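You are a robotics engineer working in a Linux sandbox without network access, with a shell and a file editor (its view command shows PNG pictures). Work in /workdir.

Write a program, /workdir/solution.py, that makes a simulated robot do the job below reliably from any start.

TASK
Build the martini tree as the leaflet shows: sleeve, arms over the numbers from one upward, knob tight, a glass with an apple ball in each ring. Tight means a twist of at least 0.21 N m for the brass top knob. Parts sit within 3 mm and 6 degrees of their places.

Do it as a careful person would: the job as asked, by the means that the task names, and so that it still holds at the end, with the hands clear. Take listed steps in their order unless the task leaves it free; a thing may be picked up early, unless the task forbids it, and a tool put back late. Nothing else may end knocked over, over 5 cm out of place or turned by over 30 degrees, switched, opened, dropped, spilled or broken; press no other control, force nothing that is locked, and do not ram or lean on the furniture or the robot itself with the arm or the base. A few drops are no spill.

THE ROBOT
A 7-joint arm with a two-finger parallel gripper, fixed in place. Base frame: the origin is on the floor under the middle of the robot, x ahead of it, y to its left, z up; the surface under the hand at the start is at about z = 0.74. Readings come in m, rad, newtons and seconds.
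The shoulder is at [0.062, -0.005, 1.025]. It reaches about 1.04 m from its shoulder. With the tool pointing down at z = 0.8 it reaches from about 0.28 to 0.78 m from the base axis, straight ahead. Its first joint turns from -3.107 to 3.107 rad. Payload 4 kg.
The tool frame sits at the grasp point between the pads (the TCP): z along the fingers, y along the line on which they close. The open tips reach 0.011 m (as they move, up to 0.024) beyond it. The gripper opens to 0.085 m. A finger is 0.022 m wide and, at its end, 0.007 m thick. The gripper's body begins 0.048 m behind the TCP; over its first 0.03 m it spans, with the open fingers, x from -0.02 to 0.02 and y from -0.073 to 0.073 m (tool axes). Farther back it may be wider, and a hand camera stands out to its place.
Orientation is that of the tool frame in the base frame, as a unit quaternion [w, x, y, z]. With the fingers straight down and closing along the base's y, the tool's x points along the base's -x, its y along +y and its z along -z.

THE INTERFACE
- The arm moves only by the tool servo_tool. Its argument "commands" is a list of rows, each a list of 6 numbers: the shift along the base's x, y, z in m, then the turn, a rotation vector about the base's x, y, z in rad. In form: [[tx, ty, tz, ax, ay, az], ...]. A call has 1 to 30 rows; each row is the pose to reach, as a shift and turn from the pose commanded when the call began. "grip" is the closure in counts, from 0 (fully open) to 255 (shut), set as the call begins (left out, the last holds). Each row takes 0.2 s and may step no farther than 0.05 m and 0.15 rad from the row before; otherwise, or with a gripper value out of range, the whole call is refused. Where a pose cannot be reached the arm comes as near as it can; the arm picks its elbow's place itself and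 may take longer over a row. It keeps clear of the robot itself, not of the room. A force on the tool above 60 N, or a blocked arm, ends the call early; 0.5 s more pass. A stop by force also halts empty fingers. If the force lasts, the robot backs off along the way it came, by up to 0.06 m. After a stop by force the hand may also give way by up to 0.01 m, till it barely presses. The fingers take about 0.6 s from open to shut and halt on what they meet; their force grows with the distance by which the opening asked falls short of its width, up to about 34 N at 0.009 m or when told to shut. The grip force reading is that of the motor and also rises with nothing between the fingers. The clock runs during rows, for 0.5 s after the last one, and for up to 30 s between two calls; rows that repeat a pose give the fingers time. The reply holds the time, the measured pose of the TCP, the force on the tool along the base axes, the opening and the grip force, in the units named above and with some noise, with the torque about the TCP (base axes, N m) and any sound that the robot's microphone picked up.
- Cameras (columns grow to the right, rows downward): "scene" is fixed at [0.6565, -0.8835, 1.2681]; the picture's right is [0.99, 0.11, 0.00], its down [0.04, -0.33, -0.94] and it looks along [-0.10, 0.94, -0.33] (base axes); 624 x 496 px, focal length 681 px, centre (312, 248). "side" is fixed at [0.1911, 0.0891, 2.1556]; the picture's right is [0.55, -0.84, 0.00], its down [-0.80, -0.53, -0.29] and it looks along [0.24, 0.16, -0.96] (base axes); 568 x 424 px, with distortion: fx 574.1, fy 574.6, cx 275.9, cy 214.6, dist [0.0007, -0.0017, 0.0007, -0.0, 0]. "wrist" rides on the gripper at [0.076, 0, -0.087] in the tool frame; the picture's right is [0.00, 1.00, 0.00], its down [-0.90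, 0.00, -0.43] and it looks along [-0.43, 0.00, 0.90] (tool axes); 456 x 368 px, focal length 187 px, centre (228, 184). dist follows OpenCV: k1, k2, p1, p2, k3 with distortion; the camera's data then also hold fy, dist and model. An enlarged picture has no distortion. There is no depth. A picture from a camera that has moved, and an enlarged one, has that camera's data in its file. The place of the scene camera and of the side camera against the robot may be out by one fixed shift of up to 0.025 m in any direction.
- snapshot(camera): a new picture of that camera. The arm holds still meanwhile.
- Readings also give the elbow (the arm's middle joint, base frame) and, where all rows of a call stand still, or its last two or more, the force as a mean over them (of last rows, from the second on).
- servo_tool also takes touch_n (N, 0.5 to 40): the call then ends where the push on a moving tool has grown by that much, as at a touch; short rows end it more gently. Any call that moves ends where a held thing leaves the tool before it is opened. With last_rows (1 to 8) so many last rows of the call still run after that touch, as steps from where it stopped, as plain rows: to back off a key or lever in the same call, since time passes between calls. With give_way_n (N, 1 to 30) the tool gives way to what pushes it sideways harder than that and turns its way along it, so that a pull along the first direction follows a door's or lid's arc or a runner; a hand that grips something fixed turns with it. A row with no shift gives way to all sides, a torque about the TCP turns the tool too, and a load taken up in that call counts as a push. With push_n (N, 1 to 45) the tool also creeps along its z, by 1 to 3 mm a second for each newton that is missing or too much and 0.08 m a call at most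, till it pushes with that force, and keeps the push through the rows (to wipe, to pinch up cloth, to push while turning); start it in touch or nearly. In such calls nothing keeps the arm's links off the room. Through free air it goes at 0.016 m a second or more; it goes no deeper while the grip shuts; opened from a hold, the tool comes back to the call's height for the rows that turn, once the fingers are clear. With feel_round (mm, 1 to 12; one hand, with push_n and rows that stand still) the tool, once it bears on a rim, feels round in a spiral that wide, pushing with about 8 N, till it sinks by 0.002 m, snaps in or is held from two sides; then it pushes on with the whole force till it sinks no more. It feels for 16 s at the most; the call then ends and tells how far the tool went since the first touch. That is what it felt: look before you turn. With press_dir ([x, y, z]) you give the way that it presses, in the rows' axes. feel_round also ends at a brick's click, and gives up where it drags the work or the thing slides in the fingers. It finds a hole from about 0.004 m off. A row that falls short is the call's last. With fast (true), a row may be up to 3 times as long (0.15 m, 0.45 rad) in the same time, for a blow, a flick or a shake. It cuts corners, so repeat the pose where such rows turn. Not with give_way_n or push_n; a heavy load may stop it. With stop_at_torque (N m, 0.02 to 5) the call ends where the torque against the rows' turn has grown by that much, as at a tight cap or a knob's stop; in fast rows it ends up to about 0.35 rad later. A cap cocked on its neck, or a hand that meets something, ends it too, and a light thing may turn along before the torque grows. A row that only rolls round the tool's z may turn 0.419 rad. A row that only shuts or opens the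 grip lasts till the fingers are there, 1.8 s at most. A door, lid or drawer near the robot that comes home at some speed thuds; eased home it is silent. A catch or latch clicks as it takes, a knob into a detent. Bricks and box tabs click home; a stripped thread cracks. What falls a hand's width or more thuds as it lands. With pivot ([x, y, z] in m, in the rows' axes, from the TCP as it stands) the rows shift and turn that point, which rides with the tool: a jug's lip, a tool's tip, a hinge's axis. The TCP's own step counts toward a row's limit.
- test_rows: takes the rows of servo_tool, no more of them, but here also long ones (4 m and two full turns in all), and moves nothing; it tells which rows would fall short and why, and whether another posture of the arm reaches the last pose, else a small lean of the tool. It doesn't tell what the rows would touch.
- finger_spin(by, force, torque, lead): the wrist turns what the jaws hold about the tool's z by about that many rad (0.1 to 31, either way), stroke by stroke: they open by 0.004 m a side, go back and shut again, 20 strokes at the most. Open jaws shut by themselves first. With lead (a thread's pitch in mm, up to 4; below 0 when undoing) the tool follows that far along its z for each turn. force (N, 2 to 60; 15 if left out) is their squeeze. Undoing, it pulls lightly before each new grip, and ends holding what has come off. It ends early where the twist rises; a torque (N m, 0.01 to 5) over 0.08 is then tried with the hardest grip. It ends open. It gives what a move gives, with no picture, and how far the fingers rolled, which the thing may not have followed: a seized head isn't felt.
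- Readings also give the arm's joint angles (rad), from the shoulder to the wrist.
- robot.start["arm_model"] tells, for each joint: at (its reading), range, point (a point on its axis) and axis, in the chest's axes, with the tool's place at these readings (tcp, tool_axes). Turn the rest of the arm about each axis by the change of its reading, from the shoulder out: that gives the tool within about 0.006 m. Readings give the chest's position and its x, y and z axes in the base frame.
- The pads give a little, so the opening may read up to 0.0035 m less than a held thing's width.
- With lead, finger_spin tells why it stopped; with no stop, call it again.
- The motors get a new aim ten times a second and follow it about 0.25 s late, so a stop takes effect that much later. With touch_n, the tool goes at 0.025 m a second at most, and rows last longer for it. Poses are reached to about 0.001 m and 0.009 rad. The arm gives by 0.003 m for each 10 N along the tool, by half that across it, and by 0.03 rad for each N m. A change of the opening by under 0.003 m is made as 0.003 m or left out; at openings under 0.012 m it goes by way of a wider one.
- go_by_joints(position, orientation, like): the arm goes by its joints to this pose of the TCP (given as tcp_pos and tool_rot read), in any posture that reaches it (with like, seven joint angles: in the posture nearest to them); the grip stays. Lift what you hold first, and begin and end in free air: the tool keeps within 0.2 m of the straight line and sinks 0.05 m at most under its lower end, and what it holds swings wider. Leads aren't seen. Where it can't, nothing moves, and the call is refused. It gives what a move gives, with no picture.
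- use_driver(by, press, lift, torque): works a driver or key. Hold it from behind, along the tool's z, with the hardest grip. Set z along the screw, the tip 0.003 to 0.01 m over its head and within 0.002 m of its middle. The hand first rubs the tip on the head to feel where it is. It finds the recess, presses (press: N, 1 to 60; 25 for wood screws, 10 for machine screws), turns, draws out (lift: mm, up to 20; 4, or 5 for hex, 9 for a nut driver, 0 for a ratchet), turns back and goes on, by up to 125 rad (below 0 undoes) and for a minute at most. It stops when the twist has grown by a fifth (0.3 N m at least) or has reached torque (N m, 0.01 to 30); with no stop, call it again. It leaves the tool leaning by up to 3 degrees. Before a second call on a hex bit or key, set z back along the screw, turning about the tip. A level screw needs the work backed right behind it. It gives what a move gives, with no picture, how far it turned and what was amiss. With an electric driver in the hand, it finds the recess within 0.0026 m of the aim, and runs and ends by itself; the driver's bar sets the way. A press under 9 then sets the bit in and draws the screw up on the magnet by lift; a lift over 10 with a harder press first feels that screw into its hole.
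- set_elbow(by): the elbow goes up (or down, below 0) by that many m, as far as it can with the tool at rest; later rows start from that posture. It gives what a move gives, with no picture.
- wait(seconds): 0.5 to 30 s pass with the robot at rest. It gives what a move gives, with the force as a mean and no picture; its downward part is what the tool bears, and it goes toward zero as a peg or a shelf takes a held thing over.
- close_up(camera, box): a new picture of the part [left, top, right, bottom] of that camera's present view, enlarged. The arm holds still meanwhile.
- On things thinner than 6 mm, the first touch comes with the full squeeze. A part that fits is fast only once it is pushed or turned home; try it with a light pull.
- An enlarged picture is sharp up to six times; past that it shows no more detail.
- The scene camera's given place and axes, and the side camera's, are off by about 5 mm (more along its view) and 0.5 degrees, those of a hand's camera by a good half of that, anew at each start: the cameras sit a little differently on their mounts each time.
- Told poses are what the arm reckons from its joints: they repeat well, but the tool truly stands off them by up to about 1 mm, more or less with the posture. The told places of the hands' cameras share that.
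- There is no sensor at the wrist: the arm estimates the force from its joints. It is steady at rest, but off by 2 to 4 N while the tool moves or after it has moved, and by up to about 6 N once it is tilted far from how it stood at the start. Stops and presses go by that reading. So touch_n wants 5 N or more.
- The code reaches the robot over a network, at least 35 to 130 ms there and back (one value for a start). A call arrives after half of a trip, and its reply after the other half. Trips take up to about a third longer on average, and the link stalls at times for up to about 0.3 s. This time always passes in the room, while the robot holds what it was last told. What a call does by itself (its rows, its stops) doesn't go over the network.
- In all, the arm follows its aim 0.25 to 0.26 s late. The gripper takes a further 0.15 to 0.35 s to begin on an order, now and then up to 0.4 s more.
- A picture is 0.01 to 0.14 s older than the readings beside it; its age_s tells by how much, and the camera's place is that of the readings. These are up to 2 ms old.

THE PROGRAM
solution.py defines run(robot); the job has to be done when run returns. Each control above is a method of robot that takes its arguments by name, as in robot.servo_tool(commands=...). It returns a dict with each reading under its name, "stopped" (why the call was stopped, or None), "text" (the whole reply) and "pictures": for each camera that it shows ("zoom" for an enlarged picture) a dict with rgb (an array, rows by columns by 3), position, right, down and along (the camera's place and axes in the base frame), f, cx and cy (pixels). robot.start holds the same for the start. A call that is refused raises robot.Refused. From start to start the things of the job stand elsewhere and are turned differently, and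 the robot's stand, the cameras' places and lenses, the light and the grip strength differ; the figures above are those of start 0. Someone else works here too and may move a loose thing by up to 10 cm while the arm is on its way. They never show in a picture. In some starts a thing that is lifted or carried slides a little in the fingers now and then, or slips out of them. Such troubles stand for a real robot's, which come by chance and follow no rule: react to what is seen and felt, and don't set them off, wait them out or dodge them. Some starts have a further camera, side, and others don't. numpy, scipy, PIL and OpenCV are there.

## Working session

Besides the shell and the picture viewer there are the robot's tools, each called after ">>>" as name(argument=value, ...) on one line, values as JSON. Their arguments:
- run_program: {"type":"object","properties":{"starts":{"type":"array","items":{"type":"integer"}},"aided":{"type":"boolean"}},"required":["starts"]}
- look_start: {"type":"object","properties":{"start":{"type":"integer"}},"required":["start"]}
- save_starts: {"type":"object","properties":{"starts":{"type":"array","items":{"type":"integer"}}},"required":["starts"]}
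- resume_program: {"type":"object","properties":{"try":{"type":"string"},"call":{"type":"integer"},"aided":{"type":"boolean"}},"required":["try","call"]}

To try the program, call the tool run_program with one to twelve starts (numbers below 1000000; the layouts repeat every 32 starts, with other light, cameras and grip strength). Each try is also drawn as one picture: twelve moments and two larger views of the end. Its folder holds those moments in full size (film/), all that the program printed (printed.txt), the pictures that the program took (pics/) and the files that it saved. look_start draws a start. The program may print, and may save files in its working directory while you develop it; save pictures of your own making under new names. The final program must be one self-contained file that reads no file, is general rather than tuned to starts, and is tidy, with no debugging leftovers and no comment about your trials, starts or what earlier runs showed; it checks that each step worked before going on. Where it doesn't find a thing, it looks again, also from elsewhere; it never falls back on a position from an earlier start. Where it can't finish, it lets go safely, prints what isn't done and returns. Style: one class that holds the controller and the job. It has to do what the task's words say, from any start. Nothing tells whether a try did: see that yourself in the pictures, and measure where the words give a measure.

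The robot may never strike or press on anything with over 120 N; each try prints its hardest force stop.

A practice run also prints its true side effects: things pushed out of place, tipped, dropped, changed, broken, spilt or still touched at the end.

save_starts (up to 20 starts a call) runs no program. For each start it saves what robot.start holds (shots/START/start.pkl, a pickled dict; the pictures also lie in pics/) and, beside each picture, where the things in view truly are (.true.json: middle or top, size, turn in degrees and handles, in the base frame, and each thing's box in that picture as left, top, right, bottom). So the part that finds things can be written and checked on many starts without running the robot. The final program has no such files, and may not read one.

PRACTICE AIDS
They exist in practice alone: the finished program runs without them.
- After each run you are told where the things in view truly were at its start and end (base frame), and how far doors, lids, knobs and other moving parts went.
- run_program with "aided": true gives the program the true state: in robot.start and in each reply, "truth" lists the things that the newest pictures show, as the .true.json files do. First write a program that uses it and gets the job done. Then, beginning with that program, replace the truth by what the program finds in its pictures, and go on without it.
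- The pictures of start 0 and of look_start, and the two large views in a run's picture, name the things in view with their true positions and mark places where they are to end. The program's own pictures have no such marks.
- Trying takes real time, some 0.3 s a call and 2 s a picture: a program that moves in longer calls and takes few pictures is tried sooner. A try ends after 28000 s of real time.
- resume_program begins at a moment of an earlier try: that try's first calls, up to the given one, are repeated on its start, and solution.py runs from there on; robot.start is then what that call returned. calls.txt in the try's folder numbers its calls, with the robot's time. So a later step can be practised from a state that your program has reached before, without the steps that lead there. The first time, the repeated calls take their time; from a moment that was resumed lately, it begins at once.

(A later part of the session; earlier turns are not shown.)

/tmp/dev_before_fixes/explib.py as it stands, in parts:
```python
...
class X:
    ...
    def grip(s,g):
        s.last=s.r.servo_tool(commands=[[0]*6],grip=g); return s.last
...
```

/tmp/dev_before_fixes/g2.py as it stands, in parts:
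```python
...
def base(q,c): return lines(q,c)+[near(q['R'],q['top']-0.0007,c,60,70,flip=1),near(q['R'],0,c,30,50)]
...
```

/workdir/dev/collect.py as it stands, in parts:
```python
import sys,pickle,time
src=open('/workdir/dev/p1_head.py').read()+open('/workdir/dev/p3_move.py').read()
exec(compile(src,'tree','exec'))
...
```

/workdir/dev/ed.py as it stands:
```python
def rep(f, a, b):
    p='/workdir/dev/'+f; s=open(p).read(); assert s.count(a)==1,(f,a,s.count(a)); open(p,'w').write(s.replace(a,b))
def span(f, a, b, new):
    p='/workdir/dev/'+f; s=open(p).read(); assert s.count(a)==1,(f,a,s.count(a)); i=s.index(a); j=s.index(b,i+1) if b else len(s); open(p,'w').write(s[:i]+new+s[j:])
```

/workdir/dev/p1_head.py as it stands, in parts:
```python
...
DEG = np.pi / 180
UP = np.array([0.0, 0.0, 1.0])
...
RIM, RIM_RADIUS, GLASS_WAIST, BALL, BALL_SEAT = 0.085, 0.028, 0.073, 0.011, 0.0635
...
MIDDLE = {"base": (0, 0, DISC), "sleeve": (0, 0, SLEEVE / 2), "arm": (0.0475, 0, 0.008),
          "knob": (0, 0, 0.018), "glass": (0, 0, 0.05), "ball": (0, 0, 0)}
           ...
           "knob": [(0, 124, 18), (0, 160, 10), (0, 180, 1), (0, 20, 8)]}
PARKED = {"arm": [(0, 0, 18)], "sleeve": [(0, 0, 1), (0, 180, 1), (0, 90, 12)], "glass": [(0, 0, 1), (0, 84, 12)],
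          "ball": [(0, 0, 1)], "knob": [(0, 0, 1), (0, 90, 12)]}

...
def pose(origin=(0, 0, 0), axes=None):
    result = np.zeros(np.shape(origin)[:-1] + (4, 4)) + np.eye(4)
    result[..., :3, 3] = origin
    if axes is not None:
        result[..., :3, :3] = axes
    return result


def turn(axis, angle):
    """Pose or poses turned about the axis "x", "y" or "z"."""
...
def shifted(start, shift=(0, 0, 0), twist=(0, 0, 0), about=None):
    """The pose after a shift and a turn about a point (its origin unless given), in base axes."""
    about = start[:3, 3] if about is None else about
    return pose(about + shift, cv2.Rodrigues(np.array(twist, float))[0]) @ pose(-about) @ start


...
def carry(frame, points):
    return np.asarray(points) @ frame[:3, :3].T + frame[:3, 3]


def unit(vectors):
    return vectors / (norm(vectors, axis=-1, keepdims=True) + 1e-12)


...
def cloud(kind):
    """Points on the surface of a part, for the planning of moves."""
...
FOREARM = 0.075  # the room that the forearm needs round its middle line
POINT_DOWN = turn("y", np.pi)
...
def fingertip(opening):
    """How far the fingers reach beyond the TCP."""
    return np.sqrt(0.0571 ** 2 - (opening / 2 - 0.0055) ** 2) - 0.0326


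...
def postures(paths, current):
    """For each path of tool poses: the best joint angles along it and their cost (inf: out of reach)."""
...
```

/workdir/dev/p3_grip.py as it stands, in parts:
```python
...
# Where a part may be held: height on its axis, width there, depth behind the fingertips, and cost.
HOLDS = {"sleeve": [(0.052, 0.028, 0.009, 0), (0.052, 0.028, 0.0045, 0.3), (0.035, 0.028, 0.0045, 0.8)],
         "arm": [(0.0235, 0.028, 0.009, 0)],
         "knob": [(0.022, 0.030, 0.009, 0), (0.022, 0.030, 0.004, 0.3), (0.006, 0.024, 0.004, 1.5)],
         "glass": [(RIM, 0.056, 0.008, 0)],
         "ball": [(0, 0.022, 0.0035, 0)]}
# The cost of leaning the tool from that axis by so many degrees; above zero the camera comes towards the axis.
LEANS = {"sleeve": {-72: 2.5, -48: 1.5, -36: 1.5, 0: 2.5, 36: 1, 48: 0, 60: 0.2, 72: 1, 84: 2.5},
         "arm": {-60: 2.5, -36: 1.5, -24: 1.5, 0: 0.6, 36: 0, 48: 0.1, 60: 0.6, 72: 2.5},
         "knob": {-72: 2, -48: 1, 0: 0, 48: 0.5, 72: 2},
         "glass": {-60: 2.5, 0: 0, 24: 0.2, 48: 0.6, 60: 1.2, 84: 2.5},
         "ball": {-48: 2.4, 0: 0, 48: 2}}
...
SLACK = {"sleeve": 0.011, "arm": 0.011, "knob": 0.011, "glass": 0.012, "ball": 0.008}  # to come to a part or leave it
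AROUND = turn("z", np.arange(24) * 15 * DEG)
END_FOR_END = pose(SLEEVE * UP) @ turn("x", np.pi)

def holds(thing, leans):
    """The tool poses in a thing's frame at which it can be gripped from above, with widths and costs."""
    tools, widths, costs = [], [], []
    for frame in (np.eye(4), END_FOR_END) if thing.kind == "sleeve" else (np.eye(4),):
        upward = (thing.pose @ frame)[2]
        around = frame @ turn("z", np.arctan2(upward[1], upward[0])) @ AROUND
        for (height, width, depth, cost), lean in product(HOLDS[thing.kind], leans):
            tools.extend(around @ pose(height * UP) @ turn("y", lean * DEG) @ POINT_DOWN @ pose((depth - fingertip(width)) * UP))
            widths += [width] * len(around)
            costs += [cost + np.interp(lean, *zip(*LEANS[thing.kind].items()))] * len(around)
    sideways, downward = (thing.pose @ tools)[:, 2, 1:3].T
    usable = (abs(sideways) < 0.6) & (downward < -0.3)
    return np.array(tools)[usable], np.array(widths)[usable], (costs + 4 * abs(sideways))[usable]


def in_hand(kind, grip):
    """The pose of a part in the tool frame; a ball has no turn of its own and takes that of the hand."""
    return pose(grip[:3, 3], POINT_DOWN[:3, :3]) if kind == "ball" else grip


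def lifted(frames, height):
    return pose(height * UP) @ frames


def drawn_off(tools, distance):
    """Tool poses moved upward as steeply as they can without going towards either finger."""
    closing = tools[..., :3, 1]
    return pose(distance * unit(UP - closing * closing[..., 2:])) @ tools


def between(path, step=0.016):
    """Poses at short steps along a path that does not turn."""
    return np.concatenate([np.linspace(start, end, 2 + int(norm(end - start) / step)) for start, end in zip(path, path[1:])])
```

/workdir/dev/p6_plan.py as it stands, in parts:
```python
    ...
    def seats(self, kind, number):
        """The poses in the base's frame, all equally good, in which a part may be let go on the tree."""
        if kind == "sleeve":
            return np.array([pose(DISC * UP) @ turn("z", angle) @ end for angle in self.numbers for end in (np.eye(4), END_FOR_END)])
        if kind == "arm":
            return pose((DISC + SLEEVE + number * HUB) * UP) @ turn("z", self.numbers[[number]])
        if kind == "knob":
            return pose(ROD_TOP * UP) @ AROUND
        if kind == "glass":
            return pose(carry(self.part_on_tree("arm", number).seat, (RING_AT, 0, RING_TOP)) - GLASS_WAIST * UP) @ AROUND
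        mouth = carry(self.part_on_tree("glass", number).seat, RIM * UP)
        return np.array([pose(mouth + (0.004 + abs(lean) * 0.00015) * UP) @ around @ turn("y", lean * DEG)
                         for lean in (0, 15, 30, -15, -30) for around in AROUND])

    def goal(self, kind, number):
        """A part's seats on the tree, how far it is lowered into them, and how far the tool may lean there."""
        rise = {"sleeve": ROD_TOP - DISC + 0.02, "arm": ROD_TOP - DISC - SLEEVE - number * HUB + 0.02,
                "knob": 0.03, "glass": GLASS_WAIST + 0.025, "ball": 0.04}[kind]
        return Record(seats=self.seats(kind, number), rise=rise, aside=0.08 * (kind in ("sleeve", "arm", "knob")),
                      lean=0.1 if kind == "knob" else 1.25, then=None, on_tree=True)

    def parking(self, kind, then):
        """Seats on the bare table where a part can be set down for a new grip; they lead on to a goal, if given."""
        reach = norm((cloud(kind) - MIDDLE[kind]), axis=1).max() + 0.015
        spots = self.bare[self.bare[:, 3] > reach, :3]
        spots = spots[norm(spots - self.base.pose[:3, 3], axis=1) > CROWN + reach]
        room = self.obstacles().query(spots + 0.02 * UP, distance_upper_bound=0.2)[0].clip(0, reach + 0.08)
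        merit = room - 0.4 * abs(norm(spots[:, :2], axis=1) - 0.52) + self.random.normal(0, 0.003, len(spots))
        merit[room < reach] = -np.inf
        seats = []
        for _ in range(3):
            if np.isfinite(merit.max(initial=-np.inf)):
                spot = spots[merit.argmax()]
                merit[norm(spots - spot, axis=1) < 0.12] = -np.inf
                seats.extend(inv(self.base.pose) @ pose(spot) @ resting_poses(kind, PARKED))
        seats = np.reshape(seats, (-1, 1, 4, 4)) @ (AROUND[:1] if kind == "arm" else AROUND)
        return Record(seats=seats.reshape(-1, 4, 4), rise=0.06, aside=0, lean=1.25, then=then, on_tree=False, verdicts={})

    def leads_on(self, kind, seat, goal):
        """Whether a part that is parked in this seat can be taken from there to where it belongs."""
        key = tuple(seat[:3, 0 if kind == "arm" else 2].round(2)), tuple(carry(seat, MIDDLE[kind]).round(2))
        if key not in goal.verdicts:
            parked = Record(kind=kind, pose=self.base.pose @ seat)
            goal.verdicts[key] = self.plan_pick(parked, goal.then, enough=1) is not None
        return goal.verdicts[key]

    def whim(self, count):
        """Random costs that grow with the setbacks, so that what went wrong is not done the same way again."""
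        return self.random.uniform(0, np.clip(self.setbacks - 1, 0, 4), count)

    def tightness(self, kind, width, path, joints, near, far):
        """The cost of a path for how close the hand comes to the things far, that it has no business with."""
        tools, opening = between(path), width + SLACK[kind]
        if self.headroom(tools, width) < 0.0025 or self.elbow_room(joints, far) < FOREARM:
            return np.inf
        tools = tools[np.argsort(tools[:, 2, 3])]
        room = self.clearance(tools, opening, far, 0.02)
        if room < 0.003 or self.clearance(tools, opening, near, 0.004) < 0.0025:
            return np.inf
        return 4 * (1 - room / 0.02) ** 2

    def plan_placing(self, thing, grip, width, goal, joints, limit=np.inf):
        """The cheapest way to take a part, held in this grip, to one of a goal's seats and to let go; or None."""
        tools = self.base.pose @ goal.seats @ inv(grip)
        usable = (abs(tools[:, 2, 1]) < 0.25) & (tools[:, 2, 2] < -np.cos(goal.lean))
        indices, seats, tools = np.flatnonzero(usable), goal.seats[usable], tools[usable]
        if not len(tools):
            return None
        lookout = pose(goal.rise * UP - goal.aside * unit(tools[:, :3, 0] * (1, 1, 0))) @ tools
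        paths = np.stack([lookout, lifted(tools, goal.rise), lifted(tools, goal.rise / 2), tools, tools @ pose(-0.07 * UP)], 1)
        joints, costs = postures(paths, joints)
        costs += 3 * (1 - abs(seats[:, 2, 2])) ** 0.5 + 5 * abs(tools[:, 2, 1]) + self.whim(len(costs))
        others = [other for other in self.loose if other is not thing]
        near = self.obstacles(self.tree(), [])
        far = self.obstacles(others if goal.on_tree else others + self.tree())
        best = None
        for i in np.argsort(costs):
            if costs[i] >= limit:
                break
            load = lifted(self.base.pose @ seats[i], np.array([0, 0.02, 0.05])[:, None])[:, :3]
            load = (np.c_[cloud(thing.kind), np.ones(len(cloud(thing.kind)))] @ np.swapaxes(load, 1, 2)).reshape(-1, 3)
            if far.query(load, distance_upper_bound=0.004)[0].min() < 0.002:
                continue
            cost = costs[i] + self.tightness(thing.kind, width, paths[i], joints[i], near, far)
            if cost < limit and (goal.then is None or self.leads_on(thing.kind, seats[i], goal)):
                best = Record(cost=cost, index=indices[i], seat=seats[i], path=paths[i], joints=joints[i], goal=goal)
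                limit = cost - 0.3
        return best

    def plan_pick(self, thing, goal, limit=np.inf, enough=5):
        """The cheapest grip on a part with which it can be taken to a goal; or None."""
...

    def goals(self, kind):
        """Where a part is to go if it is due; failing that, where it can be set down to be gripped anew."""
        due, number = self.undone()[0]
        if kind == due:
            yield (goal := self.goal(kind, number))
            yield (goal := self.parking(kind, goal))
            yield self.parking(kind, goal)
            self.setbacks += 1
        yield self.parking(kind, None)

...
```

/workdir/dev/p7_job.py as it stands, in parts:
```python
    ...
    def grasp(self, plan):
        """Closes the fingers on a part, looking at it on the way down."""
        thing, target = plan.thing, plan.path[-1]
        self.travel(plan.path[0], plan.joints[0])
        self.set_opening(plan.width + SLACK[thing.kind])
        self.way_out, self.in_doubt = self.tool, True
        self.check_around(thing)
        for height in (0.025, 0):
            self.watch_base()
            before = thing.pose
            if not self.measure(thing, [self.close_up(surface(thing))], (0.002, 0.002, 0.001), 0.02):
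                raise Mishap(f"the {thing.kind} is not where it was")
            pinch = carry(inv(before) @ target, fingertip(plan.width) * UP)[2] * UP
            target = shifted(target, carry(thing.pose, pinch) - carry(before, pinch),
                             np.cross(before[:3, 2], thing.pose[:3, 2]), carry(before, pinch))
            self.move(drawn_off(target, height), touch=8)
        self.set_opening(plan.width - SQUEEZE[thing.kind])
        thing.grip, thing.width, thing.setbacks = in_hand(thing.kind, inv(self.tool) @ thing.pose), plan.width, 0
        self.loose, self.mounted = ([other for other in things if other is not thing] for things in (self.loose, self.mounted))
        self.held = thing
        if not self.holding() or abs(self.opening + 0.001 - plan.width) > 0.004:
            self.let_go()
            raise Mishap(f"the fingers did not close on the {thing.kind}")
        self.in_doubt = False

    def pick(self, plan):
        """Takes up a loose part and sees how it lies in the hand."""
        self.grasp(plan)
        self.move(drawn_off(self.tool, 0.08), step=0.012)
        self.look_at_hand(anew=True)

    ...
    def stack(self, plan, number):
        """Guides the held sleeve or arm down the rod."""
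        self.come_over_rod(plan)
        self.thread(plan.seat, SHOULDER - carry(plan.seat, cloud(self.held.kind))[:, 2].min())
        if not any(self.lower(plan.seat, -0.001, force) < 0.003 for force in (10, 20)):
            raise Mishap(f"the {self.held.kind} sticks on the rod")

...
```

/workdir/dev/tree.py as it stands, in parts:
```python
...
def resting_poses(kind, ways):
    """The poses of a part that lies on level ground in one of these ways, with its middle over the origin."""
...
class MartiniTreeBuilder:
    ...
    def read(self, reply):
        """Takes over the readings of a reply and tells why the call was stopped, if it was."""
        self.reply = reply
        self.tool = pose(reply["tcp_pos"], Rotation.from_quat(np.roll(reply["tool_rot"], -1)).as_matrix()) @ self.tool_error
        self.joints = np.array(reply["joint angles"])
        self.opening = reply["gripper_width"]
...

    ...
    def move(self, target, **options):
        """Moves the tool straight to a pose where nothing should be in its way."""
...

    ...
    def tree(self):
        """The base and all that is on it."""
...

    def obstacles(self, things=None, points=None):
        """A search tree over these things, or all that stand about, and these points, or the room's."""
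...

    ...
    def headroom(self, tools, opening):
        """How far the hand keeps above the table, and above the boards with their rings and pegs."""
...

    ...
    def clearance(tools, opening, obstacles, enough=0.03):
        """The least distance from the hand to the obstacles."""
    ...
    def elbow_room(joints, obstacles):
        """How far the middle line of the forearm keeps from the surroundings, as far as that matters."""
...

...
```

```bash
cd /workdir; export OMP_NUM_THREADS=1; cp -r dev /tmp/dev_029; cat > /tmp/e2.py <<'E'
exec(open('/workdir/dev/ed.py').read())
span('p3_grip.py','HOLDS = {','# The cost of leaning','''HOLDS = {"sleeve": [(0.052, 0.028, 0.009, 0), (0.052, 0.028, 0.0045, 0.3), (0.035, 0.028, 0.0045, 0.8)],
         "arm": [(0.0235, 0.028, 0.009, 0), (0.0235, 0.028, 0.0045, 1), (0.012, 0.028, 0.0045, 2)],
         "knob": [(0.022, 0.030, 0.009, 0), (0.022, 0.030, 0.004, 0.3), (0.006, 0.024, 0.004, 1.5)],
         "glass": [(RIM, 0.056, 0.008, 0), (0.026, 0.006, 0.0045, 4)],
         "ball": [(0, 0.022, 0.0035, 0)]}
END_HOLDS = {"sleeve": [(0.035, 0.070, 0.0045, 3)], "arm": [(0.014, 0.028, 0.0045, 3)], "knob": [(0.0175, 0.035, 0.0045, 3)]}
''')
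span('p3_grip.py','def holds(','def lifted(','''def holds(thing, leans):
    """The tool poses in a thing's frame at which it can be gripped from above, with widths and costs."""
    ways = [(hold, turn("x", np.array([90, -90]) * DEG)) for hold in END_HOLDS.get(thing.kind, [])]
    upward = thing.pose[2]
    ways += [(hold, turn("z", np.arctan2(upward[1], upward[0])) @ AROUND) for hold in HOLDS[thing.kind]]
    rows = []
    for ((height, width, depth, cost), closings), lean in product(ways, leans):
        tools = pose(height * UP) @ closings @ turn("y", lean * DEG) @ POINT_DOWN
        if thing.kind == "sleeve":
            tools = np.concatenate([tools, END_FOR_END @ tools])
        rising, sideways, downward = (upward @ tools)[:, :3].T
        by_the_corner = 0.007 * rising[:, None] * (depth < 0.005) * (1, 0, 0)  # keeps a leaning pad off the table
        tools = tools @ pose(by_the_corner + (depth - fingertip(width)) * UP)
        costs = cost + np.interp(lean, *zip(*LEANS[thing.kind].items())) + 4 * abs(sideways)
        rows += [(tools[i], width, costs[i]) for i in np.flatnonzero((abs(sideways) < 0.6) & (downward < -0.2))]
    return rows


def in_hand(kind, grip):
    """The pose of a part in the tool frame; a ball has no turn of its own and takes that of the hand."""
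    return pose(grip[:3, 3], POINT_DOWN[:3, :3]) if kind == "ball" else grip


def lets_go_well(tools, lean):
    """Whether the fingers close on a level line and lean by less than this."""
    return (abs(tools[..., 2, 1]) < 0.25) & (tools[..., 2, 2] < -np.cos(lean))


''')
span('p3_grip.py','def drawn_off(','def between(','''def ways_off(tool):
    """Directions in which to come to a part and lift it, with costs: as steep as the fingers allow, or along them."""
    closing, along = tool[:3, 1], tool[:3, 2]
    return [(unit(UP - closing * closing[2]), 0)] + [(-along, 2)] * bool(along[2] > -0.9)


''')
span('p6_plan.py','    def leads_on(','    def whim(','''    def leads_on(self, kind, seat, goal):
        """Whether a part that is parked in this seat, or a little beside it, can be taken on to where it belongs."""
        key = tuple(seat[:3, :3].round(2)[:, 2 * (kind != "arm"):].ravel()), tuple(carry(seat, MIDDLE[kind]).round(2))
        if key not in goal.verdicts:
            parked = self.base.pose @ seat
            places = (shifted(parked, aside * unit(parked[:3, 3] * (1, 1, 0))) for aside in (0.02, -0.02))
            goal.verdicts[key] = all(self.plan_pick(Record(kind=kind, pose=place), goal.then, enough=1) for place in places)
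        return goal.verdicts[key]

''')
span('p6_plan.py','    def tightness(','    def goals(','''    def tightness(self, kind, width, path, joints, near, far):
        """The cost of a path for how close the hand comes to the things far, that it has no business with."""
        opening = width + SLACK[kind]
        if self.headroom(path, width) < 0.0025 or self.elbow_room(joints, far) < FOREARM:
            return np.inf
        tools = between(path)
        tools = tools[np.argsort(tools[:, 2, 3])]
        room = self.clearance(tools, opening, far, 0.02)
        if room < 0.003 or self.clearance(tools, opening, near, 0.004) < 0.0025:
            return np.inf
        return 4 * (1 - room / 0.02) ** 2

    @staticmethod
    def brushes(kind, frames, obstacles):
        """Whether a part touches the obstacles in any of these poses."""
        points = np.vstack([carry(frame, cloud(kind)) for frame in frames])
        return obstacles.query(points, distance_upper_bound=0.004)[0].min() < 0.002

    def plan_placing(self, thing, grip, width, goal, joints, limit=np.inf):
        """The cheapest way to take a part, held in this grip, to one of a goal's seats and to let go; or None."""
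        tools = self.base.pose @ goal.seats @ inv(grip)
        usable = lets_go_well(tools, goal.lean)
        indices, seats, tools = np.flatnonzero(usable), goal.seats[usable], tools[usable]
        if not len(tools):
            return None
        lookout = pose(goal.rise * UP + goal.aside * unit(np.cross(tools[:, :3, 1], -UP))) @ tools
        paths = np.stack([lookout, lifted(tools, goal.rise), lifted(tools, goal.rise / 2), tools, tools @ pose(-0.07 * UP)], 1)
        joints, costs = postures(paths, joints)
        costs += 3 * (1 - abs(seats[:, 2, 2])) ** 0.5 + 5 * abs(tools[:, 2, 1]) + self.whim(len(costs))
        others = [other for other in self.loose if other is not thing]
        near = self.obstacles(self.tree(), [])
        far = self.obstacles(others if goal.on_tree else others + self.tree())
        best = None
        for i in np.argsort(costs):
            if costs[i] >= limit:
                break
            cost = costs[i] + self.tightness(thing.kind, width, paths[i], joints[i], near, far)
            if (cost < limit and not self.brushes(thing.kind, lifted(self.base.pose @ seats[i], np.c_[[0, 0.02, 0.05]]), far)
                    and (goal.then is None or self.leads_on(thing.kind, seats[i], goal))):
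                best = Record(cost=cost, index=indices[i], seat=seats[i], path=paths[i], joints=joints[i], goal=goal)
                limit = cost - 0.3
        return best

    def plan_pick(self, thing, goal, limit=np.inf, enough=5):
        """The cheapest grip on a part with which it can be taken to a goal; or None."""
        attitudes = goal.seats[np.unique(goal.seats[:, 2, :3].round(2), axis=0, return_index=True)[1]]
        options = [Record(grip=grip, width=width, cost=cost + extra, away=away, tool=thing.pose @ tool)
                   for tool, width, cost in holds(thing, np.arange(-168, 181, 12) if goal.lean > 0.2 else [0])
                   if lets_go_well(attitudes @ inv(grip := in_hand(thing.kind, inv(tool))), goal.lean).any()
                   for away, extra in ways_off(thing.pose @ tool)]
        if not options:
            return None
        paths = np.array([pose(np.outer((LIFT, LIFT / 2, 0), option.away)) @ option.tool for option in options])
        joints, costs = postures(paths, self.joints)
        costs += [option.cost for option in options] + self.whim(len(costs))
        near = self.obstacles([thing], [])
        far = self.obstacles([other for other in self.tree() + self.loose if other is not thing])
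        best = None
        for i in np.argsort(costs):
            if costs[i] + 0.6 >= limit or not enough:
                break
            option = options[i]
            cost = costs[i] + self.tightness(thing.kind, option.width, paths[i], joints[i], near, far)
            if cost + 0.6 < limit and (thing in self.mounted or not self.brushes(
                    thing.kind, pose(np.outer(np.linspace(0.02, LIFT, 7), option.away)) @ thing.pose, far)):
                placing = self.plan_placing(thing, option.grip, option.width, goal, joints[i, 0], limit - cost)
                if placing:
                    best = Record(cost=cost + placing.cost, thing=thing, width=option.width, away=option.away,
                                  path=paths[i], joints=joints[i], placing=placing)
                    limit, enough = best.cost, enough - 1
        return best

''')
rep('p6_plan.py','(thing in self.mounted or not','(any(part is thing for part in self.mounted) or not')
rep('p3_grip.py','AROUND = turn','LIFT = 0.08  # how far the hand comes straight to a part, and takes it off\nAROUND = turn')
rep('p6_plan.py','(0.004 + abs(lean) * 0.00015)','(0.006 + abs(lean) * 0.0003)')
rep('p6_plan.py','lean=0.1 if kind == "knob" else 1.25,','lean={"knob": 0.1, "arm": 1.7}.get(kind, 1.25),')
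rep('p6_plan.py','room - 0.4 * abs','room - 0.6 * abs')
rep('p1_head.py','PARKED = {"arm": [(0, 0, 18)], "sleeve": [(0, 0, 1), (0, 180, 1), (0, 90, 12)], "glass": [(0, 0, 1), (0, 84, 12)],\n          "ball": [(0, 0, 1)], "knob": [(0, 0, 1), (0, 90, 12)]}',
 'PARKED = {"arm": [(0, 0, 18), (90, -7, 8), (-90, -7, 8), (180, -11, 8)], "sleeve": [(0, 0, 1), (0, 180, 1), (0, 90, 12)],\n          "glass": [(0, 0, 1), (0, 84, 12)], "ball": [(0, 0, 1)], "knob": [(0, 0, 1), (0, 90, 12)]}')
rep('p7_job.py','self.move(drawn_off(target, height), touch=8)','self.move(pose(height * plan.away) @ target, touch=8)')
rep('p7_job.py','self.move(drawn_off(self.tool, 0.08), step=0.012)','self.move(pose(LIFT * plan.away) @ self.tool, step=0.012)')
E
python /tmp/e2.py; python - <<'E'
exec(open('/workdir/dev/lib.py').read())
t=POINT_DOWN@turn('y',0.5); print(-unit(t[:3,0]*(1,1,0)), np.cross(t[:3,1],-UP))
for r in resting_poses('arm',{'arm':[(90,-7,1),(-90,-7,1),(180,-11,1),(180,11,1)]}):
    c=carry(r,cloud('arm')); l=cloud('arm'); print(c[l[:,0]<0.015,2].min()*1000, c[l[:,0]>0.06,2].min()*1000)
E
```

```text
[ 1. -0. -0.] [-1.  0.  0.]
0.14520553065242547 0.0
0.15966093541196735 0.0
3.469446951953614e-15 33.84551792003935
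0.0 1.410284610493251
```

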